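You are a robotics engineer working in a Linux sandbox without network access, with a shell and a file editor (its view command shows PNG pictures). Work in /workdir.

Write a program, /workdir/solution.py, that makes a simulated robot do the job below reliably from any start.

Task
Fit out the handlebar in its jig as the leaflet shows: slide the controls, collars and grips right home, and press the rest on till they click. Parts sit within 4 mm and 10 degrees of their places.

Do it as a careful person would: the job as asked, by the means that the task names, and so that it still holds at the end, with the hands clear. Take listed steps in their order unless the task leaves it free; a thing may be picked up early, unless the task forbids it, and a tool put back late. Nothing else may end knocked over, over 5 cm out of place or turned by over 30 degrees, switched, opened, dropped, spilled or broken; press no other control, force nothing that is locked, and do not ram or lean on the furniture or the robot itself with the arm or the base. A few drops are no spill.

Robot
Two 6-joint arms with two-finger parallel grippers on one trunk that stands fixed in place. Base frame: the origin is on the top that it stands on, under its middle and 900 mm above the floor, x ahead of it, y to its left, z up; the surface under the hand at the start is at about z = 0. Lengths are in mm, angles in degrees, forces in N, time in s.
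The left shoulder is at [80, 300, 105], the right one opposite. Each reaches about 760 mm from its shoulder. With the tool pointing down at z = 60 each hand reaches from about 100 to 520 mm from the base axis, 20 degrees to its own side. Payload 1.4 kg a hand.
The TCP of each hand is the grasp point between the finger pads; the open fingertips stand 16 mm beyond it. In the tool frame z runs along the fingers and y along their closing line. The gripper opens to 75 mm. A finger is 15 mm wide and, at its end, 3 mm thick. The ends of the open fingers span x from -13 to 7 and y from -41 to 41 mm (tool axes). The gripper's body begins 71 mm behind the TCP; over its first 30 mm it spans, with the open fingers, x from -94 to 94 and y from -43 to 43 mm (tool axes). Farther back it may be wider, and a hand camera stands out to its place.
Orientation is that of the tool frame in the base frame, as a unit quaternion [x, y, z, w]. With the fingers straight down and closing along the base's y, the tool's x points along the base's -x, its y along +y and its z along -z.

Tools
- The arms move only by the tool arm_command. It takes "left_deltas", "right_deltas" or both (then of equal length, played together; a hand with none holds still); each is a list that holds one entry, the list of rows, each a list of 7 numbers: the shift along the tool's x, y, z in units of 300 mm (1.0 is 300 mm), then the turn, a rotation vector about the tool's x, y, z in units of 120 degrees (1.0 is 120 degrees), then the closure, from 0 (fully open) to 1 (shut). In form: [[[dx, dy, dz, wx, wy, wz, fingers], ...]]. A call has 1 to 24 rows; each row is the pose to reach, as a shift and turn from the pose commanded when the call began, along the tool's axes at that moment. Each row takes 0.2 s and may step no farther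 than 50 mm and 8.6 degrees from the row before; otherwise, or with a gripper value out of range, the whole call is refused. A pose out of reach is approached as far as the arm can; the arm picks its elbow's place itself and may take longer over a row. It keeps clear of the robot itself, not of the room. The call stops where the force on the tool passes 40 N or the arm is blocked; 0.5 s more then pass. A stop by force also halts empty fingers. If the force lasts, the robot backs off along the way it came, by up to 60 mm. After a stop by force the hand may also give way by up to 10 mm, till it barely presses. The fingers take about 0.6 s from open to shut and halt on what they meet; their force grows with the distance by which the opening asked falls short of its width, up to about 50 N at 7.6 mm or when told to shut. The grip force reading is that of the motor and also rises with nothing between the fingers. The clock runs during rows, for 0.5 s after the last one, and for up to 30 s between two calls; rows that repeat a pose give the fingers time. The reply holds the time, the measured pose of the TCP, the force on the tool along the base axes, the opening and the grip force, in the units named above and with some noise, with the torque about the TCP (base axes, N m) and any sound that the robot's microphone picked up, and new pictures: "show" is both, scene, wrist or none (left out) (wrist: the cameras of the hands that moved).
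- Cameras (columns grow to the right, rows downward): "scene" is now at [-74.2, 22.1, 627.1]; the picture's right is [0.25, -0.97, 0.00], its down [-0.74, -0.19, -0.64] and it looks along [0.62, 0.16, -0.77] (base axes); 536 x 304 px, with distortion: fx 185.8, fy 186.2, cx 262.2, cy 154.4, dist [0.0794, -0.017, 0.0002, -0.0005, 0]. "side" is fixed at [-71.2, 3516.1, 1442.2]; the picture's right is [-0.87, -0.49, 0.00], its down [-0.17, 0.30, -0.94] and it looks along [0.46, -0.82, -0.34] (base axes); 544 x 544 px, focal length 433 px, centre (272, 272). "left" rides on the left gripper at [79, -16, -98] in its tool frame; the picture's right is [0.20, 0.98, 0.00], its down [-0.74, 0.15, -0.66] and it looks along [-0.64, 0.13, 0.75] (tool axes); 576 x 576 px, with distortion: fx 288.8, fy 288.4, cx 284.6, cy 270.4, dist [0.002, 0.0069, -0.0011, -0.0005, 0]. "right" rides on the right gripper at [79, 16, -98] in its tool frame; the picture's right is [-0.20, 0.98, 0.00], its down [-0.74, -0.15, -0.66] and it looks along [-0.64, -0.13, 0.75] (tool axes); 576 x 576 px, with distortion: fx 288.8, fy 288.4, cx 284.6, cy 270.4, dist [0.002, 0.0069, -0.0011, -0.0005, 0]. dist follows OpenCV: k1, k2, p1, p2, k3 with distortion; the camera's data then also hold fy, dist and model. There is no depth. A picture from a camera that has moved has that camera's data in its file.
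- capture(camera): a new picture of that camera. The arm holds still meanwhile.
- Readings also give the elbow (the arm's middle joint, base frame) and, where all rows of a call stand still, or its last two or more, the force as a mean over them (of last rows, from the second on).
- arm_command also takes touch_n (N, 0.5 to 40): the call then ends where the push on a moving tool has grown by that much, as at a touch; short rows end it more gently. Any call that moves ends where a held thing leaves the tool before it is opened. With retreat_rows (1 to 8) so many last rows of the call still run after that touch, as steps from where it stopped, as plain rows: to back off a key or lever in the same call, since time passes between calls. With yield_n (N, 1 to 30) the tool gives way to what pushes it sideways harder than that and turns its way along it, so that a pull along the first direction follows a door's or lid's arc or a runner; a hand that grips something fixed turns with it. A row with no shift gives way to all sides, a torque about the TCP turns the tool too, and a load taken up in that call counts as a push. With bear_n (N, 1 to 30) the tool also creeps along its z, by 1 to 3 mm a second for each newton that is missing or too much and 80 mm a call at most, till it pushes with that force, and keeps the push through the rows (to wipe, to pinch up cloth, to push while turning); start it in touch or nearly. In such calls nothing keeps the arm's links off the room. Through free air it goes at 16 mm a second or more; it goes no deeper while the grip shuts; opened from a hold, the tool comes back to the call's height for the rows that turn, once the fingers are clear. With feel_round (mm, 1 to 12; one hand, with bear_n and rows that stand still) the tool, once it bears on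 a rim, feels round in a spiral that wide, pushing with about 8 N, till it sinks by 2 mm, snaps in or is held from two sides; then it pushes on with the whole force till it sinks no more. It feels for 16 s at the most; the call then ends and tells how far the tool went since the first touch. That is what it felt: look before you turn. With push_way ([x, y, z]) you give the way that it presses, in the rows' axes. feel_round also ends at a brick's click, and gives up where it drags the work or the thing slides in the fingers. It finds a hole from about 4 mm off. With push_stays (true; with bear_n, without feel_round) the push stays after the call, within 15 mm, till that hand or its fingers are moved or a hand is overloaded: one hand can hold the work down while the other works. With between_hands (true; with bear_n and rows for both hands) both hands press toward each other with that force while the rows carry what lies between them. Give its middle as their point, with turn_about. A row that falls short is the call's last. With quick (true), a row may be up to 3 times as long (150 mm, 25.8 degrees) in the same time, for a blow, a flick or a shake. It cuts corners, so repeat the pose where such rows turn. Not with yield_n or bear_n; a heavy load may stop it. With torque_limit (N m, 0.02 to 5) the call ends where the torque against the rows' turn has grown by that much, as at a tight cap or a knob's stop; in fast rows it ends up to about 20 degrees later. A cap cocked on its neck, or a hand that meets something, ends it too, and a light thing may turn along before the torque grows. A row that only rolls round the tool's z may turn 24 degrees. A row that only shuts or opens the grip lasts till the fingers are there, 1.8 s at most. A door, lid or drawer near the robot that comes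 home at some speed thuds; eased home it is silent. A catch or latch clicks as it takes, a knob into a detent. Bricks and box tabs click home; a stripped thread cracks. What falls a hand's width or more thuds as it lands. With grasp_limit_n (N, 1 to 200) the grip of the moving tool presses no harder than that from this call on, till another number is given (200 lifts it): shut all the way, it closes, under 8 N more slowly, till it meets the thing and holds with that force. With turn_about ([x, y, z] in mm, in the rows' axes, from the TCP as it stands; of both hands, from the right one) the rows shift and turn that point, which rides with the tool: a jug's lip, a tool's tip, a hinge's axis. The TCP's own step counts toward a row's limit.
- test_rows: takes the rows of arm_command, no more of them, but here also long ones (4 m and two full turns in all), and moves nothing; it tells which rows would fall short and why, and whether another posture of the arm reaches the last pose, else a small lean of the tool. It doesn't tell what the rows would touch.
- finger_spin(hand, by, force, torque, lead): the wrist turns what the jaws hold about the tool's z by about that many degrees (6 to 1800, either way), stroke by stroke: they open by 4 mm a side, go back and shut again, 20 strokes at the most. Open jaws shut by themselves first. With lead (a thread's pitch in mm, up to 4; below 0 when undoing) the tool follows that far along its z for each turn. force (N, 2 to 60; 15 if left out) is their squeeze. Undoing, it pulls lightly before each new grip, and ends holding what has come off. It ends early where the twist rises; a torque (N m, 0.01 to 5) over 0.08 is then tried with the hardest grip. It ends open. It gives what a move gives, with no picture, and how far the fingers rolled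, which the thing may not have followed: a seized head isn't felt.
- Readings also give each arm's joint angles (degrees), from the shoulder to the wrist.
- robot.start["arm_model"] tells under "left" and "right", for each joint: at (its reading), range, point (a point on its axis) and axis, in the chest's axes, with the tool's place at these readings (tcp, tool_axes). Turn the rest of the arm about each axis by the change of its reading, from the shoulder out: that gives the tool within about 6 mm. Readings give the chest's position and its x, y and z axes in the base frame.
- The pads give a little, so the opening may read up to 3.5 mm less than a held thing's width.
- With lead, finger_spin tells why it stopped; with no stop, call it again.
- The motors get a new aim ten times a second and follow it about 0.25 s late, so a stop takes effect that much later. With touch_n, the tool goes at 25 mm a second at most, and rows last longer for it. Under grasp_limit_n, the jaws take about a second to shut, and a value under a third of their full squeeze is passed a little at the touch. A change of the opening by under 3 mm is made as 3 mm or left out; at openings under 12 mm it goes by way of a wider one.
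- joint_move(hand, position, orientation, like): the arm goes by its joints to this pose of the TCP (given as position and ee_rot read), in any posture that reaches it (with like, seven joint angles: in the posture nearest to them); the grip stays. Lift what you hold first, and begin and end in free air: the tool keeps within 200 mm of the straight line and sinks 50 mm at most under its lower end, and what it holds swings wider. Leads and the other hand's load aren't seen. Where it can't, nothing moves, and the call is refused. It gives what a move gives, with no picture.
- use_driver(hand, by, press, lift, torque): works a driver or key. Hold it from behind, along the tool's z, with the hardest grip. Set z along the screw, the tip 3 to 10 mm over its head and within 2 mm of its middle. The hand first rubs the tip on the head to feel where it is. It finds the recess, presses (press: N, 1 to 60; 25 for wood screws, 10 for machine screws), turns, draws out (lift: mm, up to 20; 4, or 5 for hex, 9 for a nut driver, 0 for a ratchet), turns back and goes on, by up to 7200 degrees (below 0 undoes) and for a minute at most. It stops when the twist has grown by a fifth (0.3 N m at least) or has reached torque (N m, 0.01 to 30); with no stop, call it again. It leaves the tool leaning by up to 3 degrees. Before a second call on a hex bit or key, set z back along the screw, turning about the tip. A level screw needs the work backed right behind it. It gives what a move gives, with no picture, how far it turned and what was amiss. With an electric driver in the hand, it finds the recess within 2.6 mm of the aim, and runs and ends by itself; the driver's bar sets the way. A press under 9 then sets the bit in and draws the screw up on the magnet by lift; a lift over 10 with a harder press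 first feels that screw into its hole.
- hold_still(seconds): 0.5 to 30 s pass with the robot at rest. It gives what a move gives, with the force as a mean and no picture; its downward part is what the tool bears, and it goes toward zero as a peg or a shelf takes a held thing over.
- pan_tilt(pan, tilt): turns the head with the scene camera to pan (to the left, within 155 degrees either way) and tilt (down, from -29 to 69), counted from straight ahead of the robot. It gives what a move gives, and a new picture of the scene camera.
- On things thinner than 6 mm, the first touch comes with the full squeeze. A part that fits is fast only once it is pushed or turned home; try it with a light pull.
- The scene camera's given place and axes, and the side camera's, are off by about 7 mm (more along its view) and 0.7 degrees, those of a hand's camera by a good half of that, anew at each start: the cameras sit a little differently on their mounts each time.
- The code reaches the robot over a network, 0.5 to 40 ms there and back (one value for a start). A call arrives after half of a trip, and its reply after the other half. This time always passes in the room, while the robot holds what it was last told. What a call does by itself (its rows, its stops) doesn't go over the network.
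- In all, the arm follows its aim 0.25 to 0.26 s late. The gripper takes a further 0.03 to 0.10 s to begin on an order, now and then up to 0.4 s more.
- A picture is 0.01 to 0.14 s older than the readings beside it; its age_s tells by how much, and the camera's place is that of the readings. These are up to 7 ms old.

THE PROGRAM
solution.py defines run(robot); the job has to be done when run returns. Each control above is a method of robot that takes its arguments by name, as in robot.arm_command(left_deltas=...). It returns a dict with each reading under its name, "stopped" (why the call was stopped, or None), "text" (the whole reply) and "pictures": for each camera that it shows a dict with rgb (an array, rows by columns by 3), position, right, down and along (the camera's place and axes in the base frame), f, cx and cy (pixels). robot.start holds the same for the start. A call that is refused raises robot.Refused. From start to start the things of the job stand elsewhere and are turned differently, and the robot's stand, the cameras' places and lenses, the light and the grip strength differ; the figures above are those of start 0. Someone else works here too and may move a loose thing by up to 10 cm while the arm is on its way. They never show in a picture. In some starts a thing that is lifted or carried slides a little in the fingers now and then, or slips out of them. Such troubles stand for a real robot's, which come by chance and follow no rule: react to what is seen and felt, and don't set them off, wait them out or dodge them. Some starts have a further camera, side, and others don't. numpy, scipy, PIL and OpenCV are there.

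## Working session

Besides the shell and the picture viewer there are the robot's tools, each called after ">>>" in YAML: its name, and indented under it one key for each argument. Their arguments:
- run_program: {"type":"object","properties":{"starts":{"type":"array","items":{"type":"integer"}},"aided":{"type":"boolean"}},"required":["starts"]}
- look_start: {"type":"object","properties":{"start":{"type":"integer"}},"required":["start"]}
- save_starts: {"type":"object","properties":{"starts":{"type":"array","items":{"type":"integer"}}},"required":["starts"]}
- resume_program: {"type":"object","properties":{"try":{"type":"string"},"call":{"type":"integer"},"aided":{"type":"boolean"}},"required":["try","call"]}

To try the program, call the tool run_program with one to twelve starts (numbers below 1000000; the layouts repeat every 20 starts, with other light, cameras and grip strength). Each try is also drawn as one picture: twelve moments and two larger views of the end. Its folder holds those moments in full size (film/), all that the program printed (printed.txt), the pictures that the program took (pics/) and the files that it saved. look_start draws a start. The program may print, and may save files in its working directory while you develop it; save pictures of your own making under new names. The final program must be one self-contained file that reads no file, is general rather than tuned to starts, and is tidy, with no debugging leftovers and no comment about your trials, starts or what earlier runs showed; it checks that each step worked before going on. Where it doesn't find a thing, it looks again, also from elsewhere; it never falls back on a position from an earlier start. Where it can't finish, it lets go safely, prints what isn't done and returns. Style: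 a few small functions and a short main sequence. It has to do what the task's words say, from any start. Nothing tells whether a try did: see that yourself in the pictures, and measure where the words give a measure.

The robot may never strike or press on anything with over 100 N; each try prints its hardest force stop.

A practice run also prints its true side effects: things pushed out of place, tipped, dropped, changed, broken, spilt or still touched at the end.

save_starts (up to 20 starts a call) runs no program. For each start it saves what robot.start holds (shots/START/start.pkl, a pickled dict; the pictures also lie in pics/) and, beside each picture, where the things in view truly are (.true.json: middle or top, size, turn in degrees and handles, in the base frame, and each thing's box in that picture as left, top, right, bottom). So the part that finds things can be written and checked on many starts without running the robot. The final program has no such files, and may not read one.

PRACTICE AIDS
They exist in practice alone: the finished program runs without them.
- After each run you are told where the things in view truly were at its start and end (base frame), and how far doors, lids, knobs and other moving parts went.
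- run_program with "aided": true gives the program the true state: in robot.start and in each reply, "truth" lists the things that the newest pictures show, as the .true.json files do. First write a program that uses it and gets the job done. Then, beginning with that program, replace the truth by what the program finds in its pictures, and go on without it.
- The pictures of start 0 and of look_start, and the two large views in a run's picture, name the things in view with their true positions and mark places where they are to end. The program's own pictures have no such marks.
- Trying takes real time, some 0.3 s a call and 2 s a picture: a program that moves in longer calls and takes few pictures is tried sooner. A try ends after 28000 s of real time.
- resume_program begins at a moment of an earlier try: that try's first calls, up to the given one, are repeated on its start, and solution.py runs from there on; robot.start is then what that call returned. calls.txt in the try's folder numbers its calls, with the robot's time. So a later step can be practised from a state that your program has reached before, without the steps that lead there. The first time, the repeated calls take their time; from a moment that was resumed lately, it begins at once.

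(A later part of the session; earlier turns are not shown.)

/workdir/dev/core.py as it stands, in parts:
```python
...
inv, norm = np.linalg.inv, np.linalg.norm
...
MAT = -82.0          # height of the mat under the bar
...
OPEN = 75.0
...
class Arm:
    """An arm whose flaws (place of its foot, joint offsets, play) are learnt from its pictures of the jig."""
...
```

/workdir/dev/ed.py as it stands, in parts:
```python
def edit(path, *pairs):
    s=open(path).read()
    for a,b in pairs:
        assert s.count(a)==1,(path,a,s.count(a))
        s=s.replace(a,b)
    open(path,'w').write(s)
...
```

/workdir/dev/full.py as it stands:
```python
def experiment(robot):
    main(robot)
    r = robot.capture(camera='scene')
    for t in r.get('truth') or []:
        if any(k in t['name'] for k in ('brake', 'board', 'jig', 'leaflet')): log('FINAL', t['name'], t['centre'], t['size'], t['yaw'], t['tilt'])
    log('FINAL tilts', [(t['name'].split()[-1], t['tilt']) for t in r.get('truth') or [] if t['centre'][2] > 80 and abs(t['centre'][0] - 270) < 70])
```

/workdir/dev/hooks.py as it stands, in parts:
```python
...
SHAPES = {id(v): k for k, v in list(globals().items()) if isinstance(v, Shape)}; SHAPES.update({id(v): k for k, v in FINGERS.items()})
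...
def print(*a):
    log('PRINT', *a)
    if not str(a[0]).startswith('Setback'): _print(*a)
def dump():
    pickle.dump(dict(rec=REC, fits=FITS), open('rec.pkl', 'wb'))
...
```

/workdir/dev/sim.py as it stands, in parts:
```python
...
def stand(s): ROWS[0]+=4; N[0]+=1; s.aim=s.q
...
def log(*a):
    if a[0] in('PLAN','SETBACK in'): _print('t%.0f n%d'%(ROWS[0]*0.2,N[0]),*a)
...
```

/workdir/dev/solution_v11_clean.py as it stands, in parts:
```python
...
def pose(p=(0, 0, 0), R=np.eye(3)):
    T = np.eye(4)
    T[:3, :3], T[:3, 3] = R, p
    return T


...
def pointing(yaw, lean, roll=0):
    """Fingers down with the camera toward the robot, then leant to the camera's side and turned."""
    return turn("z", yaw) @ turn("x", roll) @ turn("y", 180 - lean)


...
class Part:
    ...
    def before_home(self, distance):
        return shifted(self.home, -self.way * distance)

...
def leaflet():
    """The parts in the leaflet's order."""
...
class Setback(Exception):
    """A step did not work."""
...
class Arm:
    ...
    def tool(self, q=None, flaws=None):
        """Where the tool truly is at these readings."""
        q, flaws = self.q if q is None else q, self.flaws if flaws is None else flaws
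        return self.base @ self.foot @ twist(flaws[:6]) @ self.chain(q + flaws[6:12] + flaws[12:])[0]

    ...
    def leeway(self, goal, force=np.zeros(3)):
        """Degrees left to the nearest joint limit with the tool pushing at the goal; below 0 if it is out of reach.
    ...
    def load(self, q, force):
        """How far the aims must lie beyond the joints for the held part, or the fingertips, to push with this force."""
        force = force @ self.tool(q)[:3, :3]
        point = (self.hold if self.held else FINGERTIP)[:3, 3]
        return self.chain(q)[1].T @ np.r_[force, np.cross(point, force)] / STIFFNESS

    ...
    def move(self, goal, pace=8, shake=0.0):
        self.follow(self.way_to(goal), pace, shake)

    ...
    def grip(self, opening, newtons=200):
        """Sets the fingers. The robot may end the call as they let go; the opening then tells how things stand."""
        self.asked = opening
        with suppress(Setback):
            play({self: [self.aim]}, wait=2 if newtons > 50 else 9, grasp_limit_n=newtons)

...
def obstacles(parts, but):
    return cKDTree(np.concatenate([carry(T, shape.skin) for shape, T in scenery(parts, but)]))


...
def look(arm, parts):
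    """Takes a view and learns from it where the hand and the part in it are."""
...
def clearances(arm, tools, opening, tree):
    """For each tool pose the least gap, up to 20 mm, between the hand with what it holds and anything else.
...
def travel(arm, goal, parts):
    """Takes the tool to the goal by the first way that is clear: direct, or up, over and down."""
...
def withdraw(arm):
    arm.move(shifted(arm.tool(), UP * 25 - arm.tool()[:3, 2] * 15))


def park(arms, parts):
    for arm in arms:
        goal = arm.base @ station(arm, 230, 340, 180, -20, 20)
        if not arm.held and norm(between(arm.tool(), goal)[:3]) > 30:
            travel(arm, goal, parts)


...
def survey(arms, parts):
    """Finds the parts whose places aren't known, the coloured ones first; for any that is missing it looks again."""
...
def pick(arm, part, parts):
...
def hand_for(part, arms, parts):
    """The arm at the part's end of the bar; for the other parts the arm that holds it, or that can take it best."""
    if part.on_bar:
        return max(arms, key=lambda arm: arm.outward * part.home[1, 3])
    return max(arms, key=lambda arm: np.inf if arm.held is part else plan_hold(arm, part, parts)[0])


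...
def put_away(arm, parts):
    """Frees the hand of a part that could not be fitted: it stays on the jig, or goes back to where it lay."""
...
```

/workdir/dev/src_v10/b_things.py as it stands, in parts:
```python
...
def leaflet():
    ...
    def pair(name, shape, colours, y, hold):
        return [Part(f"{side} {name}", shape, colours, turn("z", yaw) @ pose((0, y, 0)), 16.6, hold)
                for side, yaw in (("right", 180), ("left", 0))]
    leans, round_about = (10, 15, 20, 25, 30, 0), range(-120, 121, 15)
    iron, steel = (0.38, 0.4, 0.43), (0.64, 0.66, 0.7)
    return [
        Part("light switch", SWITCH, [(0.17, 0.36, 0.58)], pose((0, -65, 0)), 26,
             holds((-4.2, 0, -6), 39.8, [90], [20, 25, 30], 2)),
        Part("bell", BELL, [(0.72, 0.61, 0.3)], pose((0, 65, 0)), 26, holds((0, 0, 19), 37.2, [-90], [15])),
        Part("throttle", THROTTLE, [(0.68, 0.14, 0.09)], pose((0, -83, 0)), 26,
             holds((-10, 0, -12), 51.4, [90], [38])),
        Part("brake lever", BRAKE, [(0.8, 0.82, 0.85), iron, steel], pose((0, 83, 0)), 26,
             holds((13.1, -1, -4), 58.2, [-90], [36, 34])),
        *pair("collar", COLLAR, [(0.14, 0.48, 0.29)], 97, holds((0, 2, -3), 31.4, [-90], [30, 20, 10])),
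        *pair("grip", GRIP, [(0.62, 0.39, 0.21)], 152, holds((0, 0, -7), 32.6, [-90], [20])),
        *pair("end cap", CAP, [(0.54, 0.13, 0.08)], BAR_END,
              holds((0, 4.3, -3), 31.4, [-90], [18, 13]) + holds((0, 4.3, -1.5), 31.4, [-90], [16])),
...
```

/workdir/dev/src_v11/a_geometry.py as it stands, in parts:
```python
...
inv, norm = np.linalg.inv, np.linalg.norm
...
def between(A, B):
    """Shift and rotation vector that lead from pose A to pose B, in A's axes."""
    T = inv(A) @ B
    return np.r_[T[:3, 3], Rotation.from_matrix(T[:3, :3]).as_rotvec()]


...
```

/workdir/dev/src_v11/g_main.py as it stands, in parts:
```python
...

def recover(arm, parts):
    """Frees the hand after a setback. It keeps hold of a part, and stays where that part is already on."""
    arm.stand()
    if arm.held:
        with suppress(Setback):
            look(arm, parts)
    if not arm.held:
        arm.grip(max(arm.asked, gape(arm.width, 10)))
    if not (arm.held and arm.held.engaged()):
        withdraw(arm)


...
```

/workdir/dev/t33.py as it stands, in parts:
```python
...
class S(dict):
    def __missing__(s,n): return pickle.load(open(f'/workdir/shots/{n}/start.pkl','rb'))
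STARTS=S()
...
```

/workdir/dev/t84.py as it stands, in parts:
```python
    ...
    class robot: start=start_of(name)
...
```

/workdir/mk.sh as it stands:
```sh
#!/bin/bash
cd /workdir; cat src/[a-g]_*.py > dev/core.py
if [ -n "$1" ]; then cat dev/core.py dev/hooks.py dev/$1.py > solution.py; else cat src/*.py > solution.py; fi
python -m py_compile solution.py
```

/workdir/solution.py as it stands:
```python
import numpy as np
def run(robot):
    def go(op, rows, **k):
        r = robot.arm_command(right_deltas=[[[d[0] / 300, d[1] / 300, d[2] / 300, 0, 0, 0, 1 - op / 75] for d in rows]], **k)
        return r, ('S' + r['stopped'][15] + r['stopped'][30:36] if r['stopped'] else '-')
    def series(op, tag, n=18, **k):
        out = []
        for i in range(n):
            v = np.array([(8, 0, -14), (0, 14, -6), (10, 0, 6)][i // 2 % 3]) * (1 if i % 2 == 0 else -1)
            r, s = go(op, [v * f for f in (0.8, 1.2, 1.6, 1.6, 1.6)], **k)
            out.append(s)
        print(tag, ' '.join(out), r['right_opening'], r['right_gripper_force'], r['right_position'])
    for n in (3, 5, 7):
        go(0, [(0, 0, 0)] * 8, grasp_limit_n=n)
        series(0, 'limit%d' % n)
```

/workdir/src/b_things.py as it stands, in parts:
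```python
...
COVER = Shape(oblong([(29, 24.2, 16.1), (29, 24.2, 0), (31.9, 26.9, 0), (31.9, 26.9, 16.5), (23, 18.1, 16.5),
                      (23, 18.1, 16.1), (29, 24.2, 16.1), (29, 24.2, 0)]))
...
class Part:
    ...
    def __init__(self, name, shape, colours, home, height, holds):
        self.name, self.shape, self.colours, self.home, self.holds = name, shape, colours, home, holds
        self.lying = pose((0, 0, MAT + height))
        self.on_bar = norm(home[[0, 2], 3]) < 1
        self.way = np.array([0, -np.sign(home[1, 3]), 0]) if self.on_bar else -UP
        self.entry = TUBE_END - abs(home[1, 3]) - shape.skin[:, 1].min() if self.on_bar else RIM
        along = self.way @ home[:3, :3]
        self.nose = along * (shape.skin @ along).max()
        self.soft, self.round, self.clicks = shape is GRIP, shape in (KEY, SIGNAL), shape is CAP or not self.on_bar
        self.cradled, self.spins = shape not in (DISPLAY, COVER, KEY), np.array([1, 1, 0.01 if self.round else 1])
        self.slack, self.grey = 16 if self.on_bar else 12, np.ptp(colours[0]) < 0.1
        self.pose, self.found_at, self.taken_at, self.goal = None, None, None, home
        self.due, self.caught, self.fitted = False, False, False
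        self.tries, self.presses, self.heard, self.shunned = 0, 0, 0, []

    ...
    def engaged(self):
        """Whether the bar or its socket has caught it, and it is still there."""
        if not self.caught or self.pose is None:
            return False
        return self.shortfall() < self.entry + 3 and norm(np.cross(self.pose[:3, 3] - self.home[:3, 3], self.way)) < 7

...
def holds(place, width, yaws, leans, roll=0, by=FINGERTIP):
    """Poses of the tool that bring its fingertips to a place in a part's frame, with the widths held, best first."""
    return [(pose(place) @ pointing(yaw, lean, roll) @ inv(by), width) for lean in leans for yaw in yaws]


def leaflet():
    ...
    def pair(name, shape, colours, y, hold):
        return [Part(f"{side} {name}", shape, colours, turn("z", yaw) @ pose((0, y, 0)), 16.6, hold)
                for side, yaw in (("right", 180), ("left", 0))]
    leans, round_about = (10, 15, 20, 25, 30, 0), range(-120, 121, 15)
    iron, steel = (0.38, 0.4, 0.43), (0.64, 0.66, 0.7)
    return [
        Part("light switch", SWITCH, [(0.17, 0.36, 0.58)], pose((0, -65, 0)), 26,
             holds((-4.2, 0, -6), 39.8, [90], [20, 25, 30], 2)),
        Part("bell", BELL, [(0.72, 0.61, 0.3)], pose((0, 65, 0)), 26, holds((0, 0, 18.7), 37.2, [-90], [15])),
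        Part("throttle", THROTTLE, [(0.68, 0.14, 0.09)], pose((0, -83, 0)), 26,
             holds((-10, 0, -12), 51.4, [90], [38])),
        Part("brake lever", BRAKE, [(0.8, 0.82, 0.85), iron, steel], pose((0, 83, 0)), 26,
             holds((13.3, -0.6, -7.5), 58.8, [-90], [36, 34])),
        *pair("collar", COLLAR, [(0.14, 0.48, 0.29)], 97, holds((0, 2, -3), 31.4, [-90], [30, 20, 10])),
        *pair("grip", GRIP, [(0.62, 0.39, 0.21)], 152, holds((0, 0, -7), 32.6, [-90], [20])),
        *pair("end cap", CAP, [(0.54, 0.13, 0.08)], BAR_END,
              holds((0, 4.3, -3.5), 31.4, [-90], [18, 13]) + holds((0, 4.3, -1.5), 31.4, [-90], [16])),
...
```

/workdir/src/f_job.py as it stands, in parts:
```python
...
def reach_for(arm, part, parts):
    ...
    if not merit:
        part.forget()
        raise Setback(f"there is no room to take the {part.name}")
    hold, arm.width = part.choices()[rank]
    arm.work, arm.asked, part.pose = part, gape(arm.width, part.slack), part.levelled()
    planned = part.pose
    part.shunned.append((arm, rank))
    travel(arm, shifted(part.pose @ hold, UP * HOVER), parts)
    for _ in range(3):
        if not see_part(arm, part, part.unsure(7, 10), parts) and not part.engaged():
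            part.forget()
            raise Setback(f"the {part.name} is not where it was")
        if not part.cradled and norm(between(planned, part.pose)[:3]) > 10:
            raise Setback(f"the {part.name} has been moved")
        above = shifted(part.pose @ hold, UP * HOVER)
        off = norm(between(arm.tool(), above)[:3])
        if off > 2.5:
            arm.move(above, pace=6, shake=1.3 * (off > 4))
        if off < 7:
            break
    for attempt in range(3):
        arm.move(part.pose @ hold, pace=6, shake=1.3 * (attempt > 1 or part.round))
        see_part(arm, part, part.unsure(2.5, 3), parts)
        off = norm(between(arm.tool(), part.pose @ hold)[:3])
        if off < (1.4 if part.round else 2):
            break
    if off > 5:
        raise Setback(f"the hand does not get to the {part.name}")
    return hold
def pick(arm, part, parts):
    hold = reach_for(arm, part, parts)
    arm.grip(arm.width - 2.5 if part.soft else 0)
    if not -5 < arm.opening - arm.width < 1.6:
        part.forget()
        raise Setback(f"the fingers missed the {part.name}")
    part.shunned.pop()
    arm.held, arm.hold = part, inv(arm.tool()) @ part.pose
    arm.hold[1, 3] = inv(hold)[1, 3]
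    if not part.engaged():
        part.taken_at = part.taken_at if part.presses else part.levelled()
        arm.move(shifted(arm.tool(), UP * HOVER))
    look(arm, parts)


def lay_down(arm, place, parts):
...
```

```bash
cd /workdir; for r in 029_start135 030_start135 029_start139 030_start139 030_start129 030_start74 030_start47; do echo "== $r"; grep -E "PLAN|held (bell|brake)|seen (bell|brake)|PRINT" runs/$r/log.txt | head -9 | sed -e 's/rel \[[^]]*\]//' -e 's/ f \[[^]]*\]//' | cut -c1-140; done
```

```text
== 029_start135
[24] PLAN bell left t 46.6 lean 15 yaw [-92, -90] 37.2 merit 0.22 
[26] seen bell q j75 69  tcp [-1.4  5.9 66.2] op 52.9 true-est [ 0.1  0.1 -0.2] yaw -90.0 tilt 0
[29] seen bell q j79 72  tcp [-0.7  2.5 36.8] op 52.9 true-est [-0.8 -1.6 -0.3] yaw -90.0 tilt 0
[31] seen bell q j76 70  tcp [ 0.5  3.8 34.6] op 52.9 true-est [-1.1 -1.6 -0.5] yaw -90.0 tilt 0
[34] PRINT Setback: the hand was stopped.
[57] PRINT Setback: there is no room to take the bell.
[79] PLAN bell left t 177.0 lean 15 yaw [0, -90] 37.2 merit 0.21 
[82] PRINT Setback: the bell is not where it was.
[104] PLAN bell left t 221.0 lean 15 yaw [-60, -90] 37.2 merit 0.01 
== 030_start135
[24] PLAN bell left t 46.9 lean 15 yaw [-90, -90] 37.2 merit 0.30 
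[26] seen bell q j70 70  tcp [-2.1  5.7 64.4] op 52.9 true-est [-0.2  0.4 -0.3] yaw -90.0 tilt 0
[29] seen bell q j80 68  tcp [-0.4  2.7 33.5] op 52.9 true-est [-0.7  0.2 -0.3] yaw -90.0 tilt 0
[30] PRINT Setback: the fingers missed the bell.
[52] PLAN bell left t 129.7 lean 15 yaw [-88, -90] 37.2 merit 0.04 
[54] seen bell q j70 67  tcp [-2.6  5.4 63.5] op 52.7 true-est [-0.3 -0.5 -0.5] yaw -91.0 tilt 0
[57] seen bell q j77 70  tcp [-0.1  2.9 34. ] op 52.7 true-est [-1.1 -1.9 -0.6] yaw -91.0 tilt 0
[60] held bell q j69 62 66  tcp [ 0.5  3.4 33.3] op 36.8 true-est [-0.8 -0.8 -0.5] yaw -91.0 tilt 2
[62] held bell q j64 j64 68 71  tcp [ 0.7  3.4 33.3] op 36.8 true-est [ 0.1 -1.2 -0.4] yaw -90.0 tilt 1
== 029_start139
[24] PLAN bell left t 46.5 lean 15 yaw [-85, -90] 37.2 merit 0.48 
[26] seen bell q j76 67  tcp [-2.9  4.6 64.3] op 52.8 true-est [ 0.6  0.8 -0.2] yaw -90.0 tilt 0
[29] seen bell q 70  tcp [ 0.5  2.4 35.7] op 52.8 true-est [-0.   0.6 -0. ] yaw -90.0 tilt 0
[32] held bell q j71 70 69  tcp [-0.4  2.5 35.1] op 37.1 true-est [-0.4  0.4  0.4] yaw -90.0 tilt 1
[34] PRINT Setback: the hand was stopped.
[57] PLAN bell left t 136.4 lean 15 yaw [-87, -90] 37.2 merit 0.23 
[59] PRINT Setback: the bell is not where it was.
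[81] PLAN bell left t 183.6 lean 15 yaw [-89, -90] 37.2 merit 0.02 
[83] seen bell q j73 50  tcp [ 7.9  6.7 66.4] op 53.5 true-est [-0.6  4.7  5.8] yaw -91.0 tilt 0
== 030_start139
[24] PLAN bell left t 47.0 lean 15 yaw [-86, -90] 37.2 merit 0.62 
[26] seen bell q j76 66  tcp [-3.7  4.5 62.7] op 52.8 true-est [ 0.1  0.5 -0.3] yaw -90.0 tilt 0
[29] seen bell q 72  tcp [-0.   1.4 33.4] op 52.8 true-est [-0.9 -1.5 -0.5] yaw -90.0 tilt 0
[31] seen bell q 68  tcp [ 0.3  1.8 32.7] op 52.8 true-est [-0.7 -2.  -0.6] yaw -90.0 tilt 2
[34] held bell q j75 65 74  tcp [ 0.3  3.3 31.1] op 36.4 true-est [ 0.9 -0.6 -1. ] yaw -90.0 tilt 6
[36] held bell q j69 70 76  tcp [ 0.8  3.3 31.1] op 36.4 true-est [ 0.5 -1.  -0.6] yaw -89.0 tilt 3
[38] held bell q j66 72 72  tcp [ 0.9  3.3 31.1] op 36.4 true-est [-0.3  0.1 -0.9] yaw -89.0 tilt 2
[40] held bell q j64 j65 69 71  tcp [ 1.   3.2 31.1] op 36.4 true-est [ 0.2 -0.9 -0.8] yaw -90.0 tilt 1
[42] held bell q j66 71 72  tcp [ 1.   3.2 31. ] op 36.4 true-est [-0.3 -0.7 -0.8] yaw -90.0 tilt 1
== 030_start129
[24] PLAN bell left t 47.9 lean 15 yaw [-88, -90] 37.2 merit 0.70 
[26] seen bell q j72 65  tcp [-1.4  6.  64.9] op 53.0 true-est [ 0.5  0.1 -0.2] yaw -90.0 tilt 0
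[29] seen bell q 67  tcp [-0.2  2.5 33.2] op 53.0 true-est [ 1.  -0.9  0.3] yaw -90.0 tilt 0
[30] PRINT Setback: the fingers missed the bell.
[52] PLAN bell left t 130.5 lean 15 yaw [-94, -90] 37.2 merit 0.09 
[54] seen bell q j72 65  tcp [-3.1  4.7 63. ] op 53.3 true-est [ 0.5 -0.  -0.1] yaw -91.0 tilt 0
[57] seen bell q 69  tcp [-1.4  2.8 32.3] op 53.3 true-est [ 0.1 -1.6  0.7] yaw -91.0 tilt 0
[58] PRINT Setback: the fingers missed the bell.
[80] PLAN bell left t 189.4 lean 15 yaw [-89, -90] 37.2 merit 0.01 
== 030_start74
[24] PLAN bell left t 47.0 lean 15 yaw [-90, -90] 37.2 merit 0.69 
[26] seen bell q j76 73  tcp [ 1.1  5.7 62.8] op 52.9 true-est [ 0.1 -0.1 -0.9] yaw -90.0 tilt 0
[29] seen bell q j85 76  tcp [-0.2  3.6 32.9] op 52.9 true-est [-0.3 -0.5 -1.2] yaw -90.0 tilt 0
[32] held bell q j75 75 75  tcp [ 0.2  3.4 32.1] op 37.0 true-est [ 0.3  0.  -0.9] yaw -90.0 tilt 0
[34] held bell q j73 81 79  tcp [ 0.2  3.3 32.1] op 37.0 true-est [ 0.5 -1.4 -1.4] yaw -91.0 tilt 0
[36] held bell q j72 81 80  tcp [ 0.2  3.3 32. ] op 37.0 true-est [ 0.1 -0.9 -1.1] yaw -90.0 tilt 0
[39] held bell q j70 78 76  tcp [ 0.2  3.1 32. ] op 37.0 true-est [ 0.4 -1.8 -1.2] yaw -90.0 tilt 2
[41] held bell q j76 82 82  tcp [ 0.3  2.9 31.8] op 37.0 true-est [ 0.3 -2.3 -1.7] yaw -91.0 tilt 2
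[43] held bell q j81 81 77  tcp [ 0.3  2.9 31.8] op 37.0 true-est [ 1.9 -1.7 -1.6] yaw -91.0 tilt 2
== 030_start47
[24] PLAN bell left t 47.8 lean 15 yaw [-89, -90] 37.2 merit 0.71 
[26] seen bell q j80 73  tcp [ 1.   5.2 62.1] op 52.9 true-est [ 0.4 -0.  -0.7] yaw -90.0 tilt 0
[29] seen bell q 78  tcp [ 0.4  3.5 33. ] op 52.9 true-est [ 0.5  0.  -0.4] yaw -90.0 tilt 0
[32] held bell q j76 77 78  tcp [ 0.   3.5 32.6] op 36.3 true-est [ 0.1 -1.3 -0.8] yaw -90.0 tilt 1
[34] held bell q j68 77 75  tcp [-0.   3.5 32.6] op 36.3 true-est [ 0.1 -1.9 -2.1] yaw -91.0 tilt 0
[36] held bell q j68 78 77  tcp [ 0.   3.6 32.6] op 36.3 true-est [-0.2 -1.2 -2. ] yaw -90.0 tilt 0
[39] held bell q j67 75 76  tcp [ 0.   3.4 32.6] op 36.3 true-est [ 0.9 -1.3 -1.8] yaw -91.0 tilt 3
[41] held bell q j77 80 77  tcp [ 0.   3.2 32.5] op 36.3 true-est [ 2.  -1.7 -1.5] yaw -91.0 tilt 2
[43] held bell q j80 77 78  tcp [ 0.1  3.1 32.4] op 36.3 true-est [ 2.  -1.1 -1.5] yaw -91.0 tilt 2
```

```bash
cd /workdir; export OMP_NUM_THREADS=1 OPENBLAS_NUM_THREADS=1; python dev/t104.py "
show('bell','left',holds((0,0,19),37.2,[-90],[15]),'now')
for z in (14,):
  for yaw in (-135,-45,-130,-50,0,45,135,180):
    show('bell','left',holds((0,0,z),37.2,[yaw],[5,15,25]),'yaw %d'%yaw)
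" | cut -c1-170; grep -n "def pointing" -A6 src/a_geometry.py
```

```text
bell now tip [ 0.  0. 19.] lean 15 | pick [17.4 40.5 23.7 78.4] lee 23 | home [13.  14.  83.9 86.6] [16.7 17.8] lee 20
bell yaw -135 tip [ 0.  0. 14.] lean 5 | pick [24.8 19.7 28.  -1.6] lee 3 | home [  2.8   8.3  76.3 110.6] [4.8 9.4] lee 12
bell yaw -135 tip [ 0.  0. 14.] lean 15 | pick [ 14.7  18.9  18.  -18.9] lee -2 | home [ 3.4  7.3 77.3 98.9] [5.5 8.4] lee 10
bell yaw -135 tip [ 0.  0. 14.] lean 25 | pick [  3.8  18.4   3.5 -33.7] lee -8 | home [ 4.   6.3 73.1 87.6] [6.2 7.4] lee 7
bell yaw -45 tip [ 0.  0. 14.] lean 5 | pick [-24.8  28.2 -22.   54.3] lee 21 | home [  7.3   2.8  76.9 124. ] [8.9 5.1] lee 17
bell yaw -45 tip [ 0.  0. 14.] lean 15 | pick [-10.7  29.   -7.7  32.6] lee 24 | home [  6.2   3.6  77.5 115.2] [8.  5.9] lee 25
bell yaw -45 tip [ 0.  0. 14.] lean 25 | pick [ 3.8 29.2  7.5 11.5] lee 26 | home [  5.1   4.5  73.1 107. ] [7.2 6.8] lee 28
bell yaw -130 tip [ 0.  0. 14.] lean 5 | pick [22.3 21.5 26.   6.8] lee 8 | home [  3.1   8.7  76.7 107.7] [ 5.9 10.3] lee 13
bell yaw -130 tip [ 0.  0. 14.] lean 15 | pick [13.1 20.8 16.8 -9.3] lee 2 | home [ 3.8  7.6 78.5 94.2] [6.7 9.3] lee 11
bell yaw -130 tip [ 0.  0. 14.] lean 25 | pick [  3.2  20.3   4.2 -23.3] lee -4 | home [ 4.5  6.5 73.1 80.8] [7.3 8.4] lee 9
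bell yaw -50 tip [ 0.  0. 14.] lean 5 | pick [-22.6  28.8 -19.3  57. ] lee 21 | home [  7.8   3.4  77.3 120.4] [10.1  6.4] lee 17
bell yaw -50 tip [ 0.  0. 14.] lean 15 | pick [-9.5 29.7 -6.1 36.2] lee 24 | home [  6.7   4.3  78.6 110.1] [9.2 7.2] lee 25
bell yaw -50 tip [ 0.  0. 14.] lean 25 | pick [ 3.8 30.1  7.9 20.6] lee 26 | home [  5.7   5.3  73.1 100.3] [8.5 8. ] lee 28
bell yaw 0 tip [ 0.  0. 14.] lean 5 | pick [-10.2 -10.2 -12.3  47.9] lee 21 | home [  5.5   1.2  74.8 110.8] [5.4 1.2] lee 16
bell yaw 0 tip [ 0.  0. 14.] lean 15 | pick [ 8.6  8.6  6.8 25.6] lee 24 | home [  5.3   1.1  71.3 103.2] [5.2 1.1] lee 23
bell yaw 0 tip [ 0.  0. 14.] lean 25 | pick [14.2 25.7 27.4  3.7] lee 27 | home [ 5.1  0.9 65.5 96.7] [5.1 0.9] lee 27
bell yaw 45 tip [ 0.  0. 14.] lean 5 | pick [ 19.  -24.8 -22.   54.9] lee 22 | home [ 7.5  2.8 74.8 95.7] [8.8 5. ] lee 13
bell yaw 45 tip [ 0.  0. 14.] lean 15 | pick [ 20.3 -10.7  -7.7  30.4] lee 23 | home [ 8.1  2.  71.1 80.6] [9.7 4.1] lee 12
bell yaw 45 tip [ 0.  0. 14.] lean 25 | pick [21.5  3.8  7.5  5. ] lee 25 | home [ 8.2  1.7 65.3 63. ] [10.3  3.5] lee 10
bell yaw 135 tip [ 0.  0. 14.] lean 5 | pick [ 28.9  19.1  28.  -26.5] lee -25 | home [  3.1   6.7  74.8 103.3] [5. 9.] lee -42
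bell yaw 135 tip [ 0.  0. 14.] lean 15 | pick [ 27.8  14.7  18.  -43.8] lee -28 | home [ 2.   7.7 71.1 90.7] [4.1 9.9] lee -48
bell yaw 135 tip [ 0.  0. 14.] lean 25 | pick [ 26.8   3.8   3.5 -58.7] lee -32 | home [ 0.9  8.6 65.3 71.9] [ 3.5 10.8] lee -49
bell yaw 180 tip [ 0.  0. 14.] lean 5 | pick [ 26.9  14.7  48.8 -43.3] lee -37 | home [ 1.   5.4 74.8 95.9] [1.  5.4] lee -13
bell yaw 180 tip [ 0.  0. 14.] lean 15 | pick [ 26.7  14.6  42.8 -65.9] lee -40 | home [ 1.   5.2 71.1 73.3] [1.  5.2] lee -18
bell yaw 180 tip [ 0.  0. 14.] lean 25 | pick [ 25.7  14.1  10.  -84.7] lee -47 | home [ 0.8  5.  65.5 54.5] [0.8 5. ] lee -23
63:def pointing(yaw, lean, roll=0):
64-    """Fingers down with the camera toward the robot, then leant to the camera's side and turned."""
65-    return turn("z", yaw) @ turn("x", roll) @ turn("y", 180 - lean)
66-
67-
68-# ---------------------------------------------------------------- shapes
69-
```

```bash
cd /workdir; cat > /tmp/e1.py <<'E'
exec(open('/workdir/dev/ed.py').read())
edit('src/b_things.py',
 ("holds((0, 0, 18.7), 37.2", "holds((0, 0, 19), 37.2"),
 ("self.slack, self.grey = 16 if self.on_bar else 12,", "self.slack, self.grey = 16 if self.on_bar else 20 if shape is COVER else 12,"))
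edit('src/f_job.py',
 ("""        off = norm(between(arm.tool(), above)[:3])
        if off > 2.5:
            arm.move(above, pace=6, shake=1.3 * (off > 4))
        if off < 7:
            break
""", """        off = norm(between(arm.tool(), above)[:3])
        if off > 2.5:
            arm.move(above, pace=6, shake=1.3 * (off > 4))
        if off < 5:
            break
"""),
 ("""        raise Setback(f"the fingers missed the {part.name}")
""", """        raise Setback(f"the fingers missed the {part.name}")
    if part.soft:
        arm.grip(0, newtons=4)
"""))
edit('src/g_main.py',
 ("""    recover(arm, parts)
    if arm.held and not arm.held.engaged():
        lay_down(arm, arm.held.taken_at, parts)
    if arm.held:
""", """    for _ in range(3):
        with suppress(Setback):
            recover(arm, parts)
            if arm.held and not arm.held.engaged():
                lay_down(arm, arm.held.taken_at, parts)
            break
    if arm.held:
"""))
E
python /tmp/e1.py; cat src/a_geometry.py; cat dev/br.py; cat dev/sim.py | head -70
```

```text
"""Fits out the handlebar in the leaflet's order.

The world frame is the jig's: origin in the middle of the bar, y along it to the left, z up. Poses are
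4 x 4 matrices, lengths are in mm. Things are found by colour in the hand cameras' pictures and then
measured by fitting their outlines; the jig serves as the target that corrects the arms' readings.
"""
from contextlib import suppress

import cv2
import numpy as np
from scipy.spatial import cKDTree
from scipy.spatial.transform import Rotation

inv, norm = np.linalg.inv, np.linalg.norm
UP = np.array([0.0, 0.0, 1.0])
RANDOM = np.random.default_rng(0)


# ---------------------------------------------------------------- poses

def pose(p=(0, 0, 0), R=np.eye(3)):
    T = np.eye(4)
    T[:3, :3], T[:3, 3] = R, p
    return T


def twist(v):
    """The pose of a shift and a rotation vector."""
    return pose(v[:3], cv2.Rodrigues(np.array(v[3:], float))[0])


def between(A, B):
    """Shift and rotation vector that lead from pose A to pose B, in A's axes."""
    T = inv(A) @ B
    return np.r_[T[:3, 3], Rotation.from_matrix(T[:3, :3]).as_rotvec()]


def turn(axis, degrees):
    return twist(np.r_[0, 0, 0, np.eye(3)["xyz".index(axis)] * np.radians(degrees)])


def heading(T):
    return np.degrees(np.arctan2(T[1, 0], T[0, 0]))


def shifted(T, by):
    return pose(by) @ T


def carry(T, points):
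    return np.asarray(points) @ T[:3, :3].T + T[:3, 3]


def unit(v):
    return v / (norm(v, axis=-1, keepdims=True) + 1e-12)


def doubt(mm, degrees):
    """Covariance of a pose from the spreads of its shift and its turn."""
    return np.diag(np.r_[np.ones(3) * mm, np.ones(3) * np.radians(degrees)] ** 2)


def pointing(yaw, lean, roll=0):
    """Fingers down with the camera toward the robot, then leant to the camera's side and turned."""
    return turn("z", yaw) @ turn("x", roll) @ turn("y", 180 - lean)


# ---------------------------------------------------------------- shapes

def loft(outlines, at=(0, 0, 0), axis="z"):
    """A solid through stacked outlines: its quads, its edges and the two quads that meet at each edge."""
    P = np.roll(np.array(outlines, float), "zxy".index(axis), axis=2) + at
    Q = np.roll(P, -1, axis=1)
    quads = np.stack([P[:-1], Q[:-1], Q[1:], P[1:]], 2)
    n = np.arange(quads[..., 0, 0].size).reshape(quads.shape[:2])
    edges = np.r_[np.stack([P[1:-1], Q[1:-1]], 2), np.stack([P[:-1], P[1:]], 2)]
    sides = np.r_[np.stack([n[:-1], n[1:]], 2), np.stack([np.roll(n, 1, 1), n], 2)]
    return quads.reshape(-1, 4, 3), edges.reshape(-1, 2, 3), sides.reshape(-1, 2)


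def lathe(profile, at=(0, 0, 0), axis="z", start=0.0, n=28):
    """A round solid from (radius, height) pairs; a start angle leaves a flat on it."""
    a = np.linspace(start, 2 * np.pi - start, n, endpoint=start > 0)
    return loft([np.c_[r * np.cos(a), r * np.sin(a), np.full(n, h)] for r, h in profile], at, axis)


def oblong(profile, at=(0, 0, 0)):
    """A solid from (half length, half width, height) triples."""
    return loft([[(a, b, h), (-a, b, h), (-a, -b, h), (a, -b, h)] for a, b, h in profile], at)


def box(x0, x1, half, z0, z1, y=0):
    a = (x1 - x0) / 2
    return oblong([(0, 0, z0), (a, half, z0), (a, half, z1), (0, 0, z1)], (x0 + a, y, 0))


def rounded_box(x0, x1, half, z0, z1, r):
    bend = np.radians([0, 30, 60, 90])
    a = np.concatenate([bend + k * np.pi / 2 for k in range(4)])
    corners = np.repeat([(1, 1), (-1, 1), (-1, -1), (1, -1)], 4, axis=0) * ((x1 - x0) / 2 - r, half - r)
    levels = [(0, 0, z0)] + [(1, r * np.sin(b), z0 + r - r * np.cos(b)) for b in bend]
    levels += [(1, r * np.cos(b), z1 - r + r * np.sin(b)) for b in bend] + [(0, 0, z1)]
    return loft([np.c_[k * corners + s * np.c_[np.cos(a), np.sin(a)], np.full(16, h)] for k, s, h in levels],
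                ((x0 + x1) / 2, 0, 0))


def tube(outer, inner, half, flat=np.inf):
    """A tube along y, whose bore may have a flat at its top."""
    a = np.arange(28) * np.pi / 14
    skin, bore = (np.c_[np.minimum(r * np.cos(a), top), r * np.sin(a)] for r, top in ((outer, np.inf), (inner, flat)))
    stations = (bore, -half), (skin, -half), (skin, half), (bore, half), (bore, -half), (skin, -half)
    return loft([np.c_[outline, np.full(28, y)] for outline, y in stations], axis="y")


def dome(r, z0, z1, top):
    return [(0, z0), (r, z0)] + [(r * np.cos(a), z1 + (top - z1) * np.sin(a)) for a in np.linspace(0, np.pi / 2, 7)]


def rod(path, r):
    """A round rod along level points (x, y, z) that run in y."""
    a = np.arange(12) * np.pi / 6
    stations = [(path[0], 0)] + [(p, r) for p in path] + [(path[-1], 0)]
    return loft([np.c_[z + s * np.cos(a), x + s * np.sin(a), np.full(12, y)] for (x, y, z), s in stations], axis="y")


def dotted(quads):
    """Points about 3 mm apart all over the quads."""
    def dots(a, b, c, d):
        s, t = (np.linspace(0, 1, 2 + int(max(norm(u), norm(v)) / 3)) for u, v in ((b - a, c - d), (d - a, c - b)))
        s, t = s[:, None, None], t[:, None]
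        return ((a + s * (b - a)) * (1 - t) + (d + s * (c - d)) * t).reshape(-1, 3)
    points = np.concatenate([dots(*quad) for quad in quads])
    return points[np.unique(np.round(points / 2.5), axis=0, return_index=True)[1]]


class Shape:
    """Solids that form one rigid thing."""

    def __init__(self, *solids):
        starts = np.cumsum([0] + [len(solid[0]) for solid in solids])
        self.quads = np.concatenate([solid[0] for solid in solids])
        self.edges = np.concatenate([solid[1] for solid in solids])
        self.sides = np.concatenate([solid[2] + start for solid, start in zip(solids, starts)])
        self.normals = unit(np.cross(self.quads[:, 2] - self.quads[:, 0], self.quads[:, 3] - self.quads[:, 1]))
        self.real = (norm(self.normals[self.sides], axis=2) > 0.5).all(1)
        self.real &= norm(self.edges[:, 0] - self.edges[:, 1], axis=1) > 1e-6
        self.sharp = self.normals[self.sides].prod(1).sum(1) < 0.8
        self.skin, self.skins = dotted(self.quads), [dotted(solid[0]) for solid in solids]

    def facing(self, eye):
        return ((eye - self.quads[:, 0]) * self.normals).sum(1) > 1e-6

    def outline(self, eye, step):
        """Points on the rims and sharp edges that face the eye, step radians apart, with their directions."""
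        front = self.facing(eye)[self.sides]
        shown = self.real & ((front[:, 0] != front[:, 1]) | (self.sharp & front.all(1)))
        a, b = self.edges[shown, 0], self.edges[shown, 1]
        length = np.cumsum(np.r_[0, norm(unit(a - eye) - unit(b - eye), axis=1)])
        t = np.interp(np.arange(step / 2, length[-1], step), length, np.arange(len(length)))
        a, b, t = a[t.astype(int)], b[t.astype(int)], t[:, None] % 1
        near = t * norm(a - eye, axis=1, keepdims=True) / norm(b - eye, axis=1, keepdims=True)
        return a + near / (1 - t + near) * (b - a), unit(b - a)


def hidden(points, blockers):
    """Which points lie behind one of the blockers (shape, pose), all in the camera's axes."""
    out, rays = np.zeros(len(points), bool), unit(points)
    for shape, T in blockers:
        front = shape.facing(inv(T)[:3, 3])
        quads, normals = carry(T, shape.quads[front]), shape.normals[front] @ T[:3, :3].T
        middle = unit(quads.sum((0, 1)))
        cone = (unit(quads) @ middle).min(initial=1)
        near = np.flatnonzero(~out & ((rays @ middle >= cone) | (cone < 0.1)))
        behind = points[near] @ normals.T < (normals * quads[:, 0]).sum(1) - 0.15
        for k in range(4):
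            behind &= points[near] @ np.cross(quads[:, k], quads[:, (k + 1) % 4]).T <= 0
        out[near] = behind.any(1)
    return out
def experiment(robot):
    parts = leaflet()
    arms = [Arm(robot, side, parts) for side in ("right", "left")]
    arms[0].other, arms[1].other = arms[::-1]
    with suppress(Setback):
        survey(arms, parts)
    by = {p.name: p for p in parts}
    for name in ('bell', 'brake lever', 'left collar'):
        by[name].due = True
        try: persist(arms, [by[name]], parts)
        except Setback: return
    arm, part = arms[1], by['brake lever']
    H = [part.holds, holds((13.1, -1, -4), 58.2, [-90], [36, 34])]
    for k in (0, 1, 0, 0):
        part.holds = H[k]
        seen = straighten(arm, part, parts)
        tr = [t for t in LAST['r'].get('truth') or [] if 'brake' in t['name']] or [dict(tilt=-1, centre=0, size=0, yaw=0)]
        log('STATE', k, 'true', tr[0]['tilt'], tr[0]['centre'], tr[0]['yaw'], 'seen %.1f' % seen)
# offline kinematic stand-in: perfect arm, no pictures; checks planning only.  usage: sim.py exp [start]
import pickle,time,sys,os
os.chdir('/tmp')
exec(open('/workdir/dev/core.py').read())
class R:
    start=pickle.load(open('/workdir/shots/%s/start.pkl'%(sys.argv[2] if len(sys.argv)>2 else 0),'rb')); Refused=Exception
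_course=Arm.course; ROWS=[0]; N=[0]
def course(s,path,pace,force=np.zeros(3),shake=0):
    c=_course(s,path,pace,force,shake); s.next=np.array(path[-1]); P=[s.chain(a)[0] for a in [s.aim,*c]]; ROWS[0]+=len(c)+5; N[0]+=1+len(c)//22
    st=np.array([between(A,B) for A,B in zip(P,P[1:])]); assert norm(st[:,:3],axis=1).max()<50 and norm(st[:,3:],axis=1).max()<0.15,st
    m=np.degrees(np.minimum(c-s.limits[:,0],s.limits[:,1]-c).min(0))
    if m.min()<0.1: print('   AT LIMIT',m,force)
    if norm(force)==36 and VERB: print('   36N load deg',np.degrees(s.load(s.next,force)),'margin',m)
    if np.ndim(pace) and VERB: print('   travel',s.side,len(c),'rows top',max(s.tool(q)[2,3] for q in path).round(),'to',s.tool(s.next)[:3,3],round(s.leeway(s.tool(s.next))))
    s.f=norm(force); return c
Arm.course=course; VERB='-v' in sys.argv
def play(courses,wait=0,**o):
    for a,c in courses.items():
        a.aim=c[-1]; a.q=getattr(a,'next',a.q); a.opening=a.asked or max(a.width-1.5,0)
        if a.work and getattr(a,'f',0)>=30 and ('-p' not in sys.argv or not a.width): a.work.heard=1
class View:
    def __init__(s,arm): ROWS[0]+=4; N[0]+=1; s.camera=arm.tool()@arm.mount
    def measure(s,shape,guess,*a): return guess,1
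    def shown(s,*a): return 1
def stand(s): ROWS[0]+=4; N[0]+=1; s.aim=s.q
Arm.stand=stand
def see_jig(*a): pass
def has_caught(*a): return True
def find_jig(arm,view): arm.base=pose((-250,-70,TABLE)); arm.located=True
def find(p,*a): p.pose=pose(np.r_[np.subtract(KNOWN[p.name],(250,70)),0],p.home[:3,:3])@p.lying; return True
exec(open('/workdir/dev/hooks.py').read()); exec(open(f'/workdir/dev/{sys.argv[1]}.py').read())
def log(*a):
    if a[0] in('PLAN','SETBACK in'): _print('t%.0f n%d'%(ROWS[0]*0.2,N[0]),*a)
t0=time.time(); experiment(R); print('sim s',ROWS[0]*0.2,'calls',N[0],'cpu',time.time()-t0)
```

>>> save_starts:
  starts: [143,144,145,146,147]

```text
shots/143: start.pkl, pics/000_scene.true.json, pics/000_right.true.json, pics/000_left.true.json, pics/000_side.true.json
shots/144: start.pkl, pics/000_scene.true.json, pics/000_right.true.json, pics/000_left.true.json, pics/000_side.true.json
shots/145: start.pkl, pics/000_scene.true.json, pics/000_right.true.json, pics/000_left.true.json, pics/000_side.true.json
shots/146: start.pkl, pics/000_scene.true.json, pics/000_right.true.json, pics/000_left.true.json, pics/000_side.true.json
shots/147: start.pkl, pics/000_scene.true.json, pics/000_right.true.json, pics/000_left.true.json, pics/000_side.true.json
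```

```bash
cd /workdir; export OMP_NUM_THREADS=1 OPENBLAS_NUM_THREADS=1; python - <<'E'
import pickle
S={}
for n in range(143,148):
    s=pickle.load(open(f'/workdir/shots/{n}/start.pkl','rb')); p=s['pictures']['left']; S[n]=[round(p[k],2) for k in ('f','cx','cy')]
print(S)
open('/workdir/dev/dr.py','w').write('DROPS = %r\n'%S+open('/workdir/dev/full.py').read().replace('def experiment','def whole')+'''
def circle(arm, place, parts):
    views, tree = [], obstacles(parts, None)
    for yaw in (-100, -50, 0, 50, 100):
        for lean in (15, 30):
            T = pose((*place[:2], MAT + 80)) @ pointing(yaw, lean)
            if arm.leeway(T) > 3 and clearances(arm, [T], OPEN, tree)[0] > 12:
                with suppress(Setback):
                    travel(arm, T, parts)
                    views.append(look(arm, parts)); views[-1].call = CALL[0]
                break
    return views
def experiment(robot):
    p = robot.start['pictures']['left']
    n = [k for k, v in DROPS.items() if norm(np.subtract(v, [p['f'], p['cx'], p['cy']])) < 0.05]
    if not n: return whole(robot)
    rng = np.random.default_rng(n[0]); parts = leaflet(); out = []
    arms = [Arm(robot, side, parts) for side in ("right", "left")]
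    arms[0].other, arms[1].other = arms[::-1]
    survey(arms, parts)
    by = {p.name: p for p in parts}
    for name in ('bell', 'right collar', 'key', 'left end cap', 'right signal', 'display', 'right end cap', 'left collar', 'left signal', 'brake lever', 'lamp'):
        part = by[name]; part.due = True
        try:
            arm = hand_for(part, arms, parts); park([a for a in arms if a is not arm], parts)
            pick(arm, part, parts)
            d, follow = rng.uniform(-25, 110), arm.follow
            def cut(path, pace, shake=0.0):
                P = np.array([arm.tool(q)[:3, 3] for q in path]); k = max(2, np.searchsorted(np.cumsum(np.r_[0, norm(np.diff(P, axis=0), axis=1)]), d))
                follow(path[:k], np.broadcast_to(pace, len(path))[:k])
            if d > 0:
                arm.follow = cut
                try: travel(arm, part.before_home(part.entry + 20) @ inv(arm.hold), parts)
                finally: del arm.follow
            at = arm.tool() @ arm.hold; arm.held = None; arm.grip(OPEN); arm.stand(); part.pose = None
            withdraw(arm); look(arm, parts)
            tr = robot.capture(camera='scene').get('truth') or []
            key = name.split()[-1]
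            c = [t for t in tr if key in t['name'] and (key not in ('grip', 'display') or t['name'].split()[-1] == key) and 'holder' not in t['name']]
            others = [q.pose[:3, 3] for q in parts if q.pose is not None and q.shape is part.shape]
            c.sort(key=lambda t: -min([norm(np.array(t['centre']) - [250, 70, 94] - o) for o in others] + [1e3]))
            place = np.array(c[0]['centre']) - [250, 70, 94] if c else at[:3, 3]
            known = {q.name: q.pose for q in parts}
            part.pose = pose(place - part.shape.skin.mean(0))
            views = circle(arm, place, parts)
            c2 = [t for t in LAST['r'].get('truth') or [] if c and t['name'] == c[0]['name']]
            c2.sort(key=lambda t: norm(np.array(t['centre']) - c[0]['centre']))
            log('DROP', name, 'from', at[:3, 3] + [250, 70, 94], 'to', [{k: t[k] for k in ('centre', 'size', 'yaw', 'tilt')} for t in c[:1] + c2[:1]], 'views', [v.call for v in views])
            out.append(dict(name=name, side=arm.side, at=at, truth=(c2 or c)[:1], known=known, found={q.name: q.found_at for q in parts}, views=[(v.call, v.camera, [(SHAPES[id(s)], T) for s, T in v.hand]) for v in views]))
            pickle.dump(out, open('drops.pkl', 'wb'))
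        except Setback as e:
            log('SKIP', name, e)
            for a in arms:
                with suppress(Setback): put_away(a, parts)
    park(arms, parts)
''')
E
./mk.sh dr; python dev/sim.py full 0 2>&1 | tail -22 | cut -c1-120
```

```text
{143: [288.8, 284.6, 270.4], 144: [288.8, 284.6, 270.4], 145: [288.8, 284.6, 270.4], 146: [288.8, 284.6, 270.4], 147: [288.8, 284.6, 270.4]}
t91 n51 PLAN bell left t None lean 15 yaw [-90, -90] 37.2 merit 0.55 
t136 n78 PLAN throttle right t None lean 38 yaw [90, 90] 51.4 merit 0.66 
t210 n122 PLAN brake lever left t None lean 34 yaw [-90, -90] 58.8 merit 0.00 
t255 n148 PLAN right collar right t None lean 20 yaw [90, 90] 31.4 merit 0.44 
t297 n173 PLAN left collar left t None lean 30 yaw [-90, -90] 31.4 merit 0.06 
t337 n198 PLAN right grip right t None lean 20 yaw [90, 90] 32.6 merit 0.56 
t380 n222 PLAN left grip left t None lean 20 yaw [-90, -90] 32.6 merit 0.56 
t418 n245 PLAN right end cap right t None lean 18 yaw [90, 90] 31.4 merit 1.50 
t444 n259 PLAN left end cap left t None lean 13 yaw [-90, -90] 31.4 merit 1.21 
t507 n296 PLAN display left t None lean 25 yaw [-90, -90] 49.6 merit 1.12 
t560 n323 PLAN cover right t None lean 20 yaw [0, 0] 53.8 merit 0.70 
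t610 n349 PLAN key right t None lean 25 yaw [15, 15] 13.6 merit 0.57 
t668 n378 PLAN lamp left t None lean 20 yaw [-90, -90] 32 merit 0.50 
t721 n405 PLAN right signal right t None lean 10 yaw [75, 75] 19.2 merit 1.30 
t777 n433 PLAN left signal left t None lean 30 yaw [-75, -75] 19.2 merit 0.96 
All parts are fitted.
Traceback (most recent call last):
  File "/workdir/dev/sim.py", line 34, in <module>
    t0=time.time(); experiment(R); print('sim s',ROWS[0]*0.2,'calls',N[0],'cpu',time.time()-t0)
                    ~~~~~~~~~~^^^
  File "<string>", line 3, in experiment
AttributeError: type object 'R' has no attribute 'capture'
```

```bash
cd /workdir; export OMP_NUM_THREADS=1 OPENBLAS_NUM_THREADS=1; python - <<'E'
import pickle,re
S={}
for n in range(143,148):
    s=pickle.load(open(f'/workdir/shots/{n}/start.pkl','rb')); S[n]=[round(float(x),1) for k in ('left','right') for x in s['pictures'][k]['rgb'].mean((0,1))]
print(S)
t=open('/workdir/dev/dr.py').read()
t='DROPS = %r\n'%S+t.split('\n',1)[1]
t=t.replace("[p['f'], p['cx'], p['cy']])) < 0.05","np.concatenate([robot.start['pictures'][k]['rgb'].mean((0, 1)) for k in ('left', 'right')]))) < 1.5")
open('/workdir/dev/dr.py','w').write(t)
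E
./mk.sh dr; python dev/t104.py "
p=stage('brake lever'); show('brake lever','left',p.holds); show('brake lever','left',holds((13.1,-1,-4),58.2,[-90],[36,34]),'old')
p.due=True; print(plan_hold(arms['left'],p,parts)[:2])
p=stage('left collar'); show('left collar','left',p.holds)
"; grep -h "PLAN brake" runs/030*/log.txt runs/028*/log.txt | cut -c1-100
```

```text
{143: [110.7, 111.6, 103.5, 117.1, 113.4, 105.8], 144: [102.1, 106.5, 95.7, 107.9, 106.0, 95.7], 145: [98.3, 101.8, 98.1, 103.5, 102.2, 99.7], 146: [125.1, 121.5, 106.1, 125.5, 119.3, 105.7], 147: [103.6, 108.1, 101.3, 125.0, 126.1, 115.6]}
brake lever  tip [13.3 -0.6 -7.5] lean 36 | pick [16.7  0.4 27.  46.2] lee 10 | home [23.6  1.1 42.8 17.2] [23.6  5.4] lee 29
brake lever  tip [13.3 -0.6 -7.5] lean 34 | pick [16.9  0.2 25.3 51.1] lee 12 | home [23.5  1.2 44.5 20.5] [23.5  5.1] lee 28
brake lever old tip [13.1 -1.  -4. ] lean 36 | pick [20.2  0.4 29.6 49.7] lee 10 | home [23.8  1.4 46.3 19.8] [23.8  5.3] lee 28
brake lever old tip [13.1 -1.  -4. ] lean 34 | pick [20.4  0.6 27.9 54.6] lee 12 | home [23.7  1.  48.  23.3] [23.7  5.1] lee 28
(np.float64(0.0005139334488468947), 1)
left collar  tip [ 0.  2. -3.] lean 30 | pick [12.5 12.5 26.7 55.8] lee 6 | home [ 1.9  1.6 52.4 40.3] [3.5 5.5] lee 27
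left collar  tip [ 0.  2. -3.] lean 20 | pick [ 5.3 13.2 16.  78.8] lee 18 | home [ 0.8  0.7 53.3 56.1] [2.5 5.2] lee 24
left collar  tip [ 0.  2. -3.] lean 10 | pick [ 5.7 13.4  7.1 91.9] lee 28 | home [ 0.6  1.  47.1 74.3] [1.3 5.4] lee 21
[108] PLAN brake lever left t 248.2 lean 34 yaw [-90, -90] 58.8 merit 0.01 
[80] PLAN brake lever left t 188.7 lean 36 yaw [-90, -90] 58.8 merit 0.00 
[58] PLAN brake lever left t 147.4 lean 34 yaw [-90, -90] 58.8 merit 0.00 
[50] PLAN brake lever left t 127.5 lean 36 yaw [-90, -90] 58.8 merit 0.00 
[50] PLAN brake lever left t 126.3 lean 34 yaw [-91, -90] 58.8 merit 0.01 
[150] PLAN brake lever left t 319.8 lean 34 yaw [-90, -90] 58.2 merit 0.00 
[150] PLAN brake lever left t 329.1 lean 36 yaw [-91, -90] 58.2 merit 0.00 
[140] PLAN brake lever left t 299.8 lean 36 yaw [-90, -90] 58.2 merit 0.00 
[142] PLAN brake lever left t 307.6 lean 34 yaw [-90, -90] 58.2 merit 0.00 
[149] PLAN brake lever left t 330.1 lean 34 yaw [-90, -90] 58.2 merit 0.01 
[146] PLAN brake lever left t 318.5 lean 34 yaw [-90, -90] 58.2 merit 0.00 
[146] PLAN brake lever left t 313.7 lean 34 yaw [-90, -90] 58.2 merit 0.00 
[148] PLAN brake lever left t 322.9 lean 34 yaw [-90, -90] 58.2 merit 0.00 
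[157] PLAN brake lever left t 336.9 lean 34 yaw [-90, -90] 58.2 merit 0.01 
[174] PLAN brake lever left t 390.1 lean 34 yaw [-90, -90] 58.2 merit 0.00 
[136] PLAN brake lever left t 294.1 lean 34 yaw [-90, -90] 58.2 merit 0.01 
[144] PLAN brake lever left t 307.9 lean 34 yaw [-90, -90] 58.2 merit 0.00 
```

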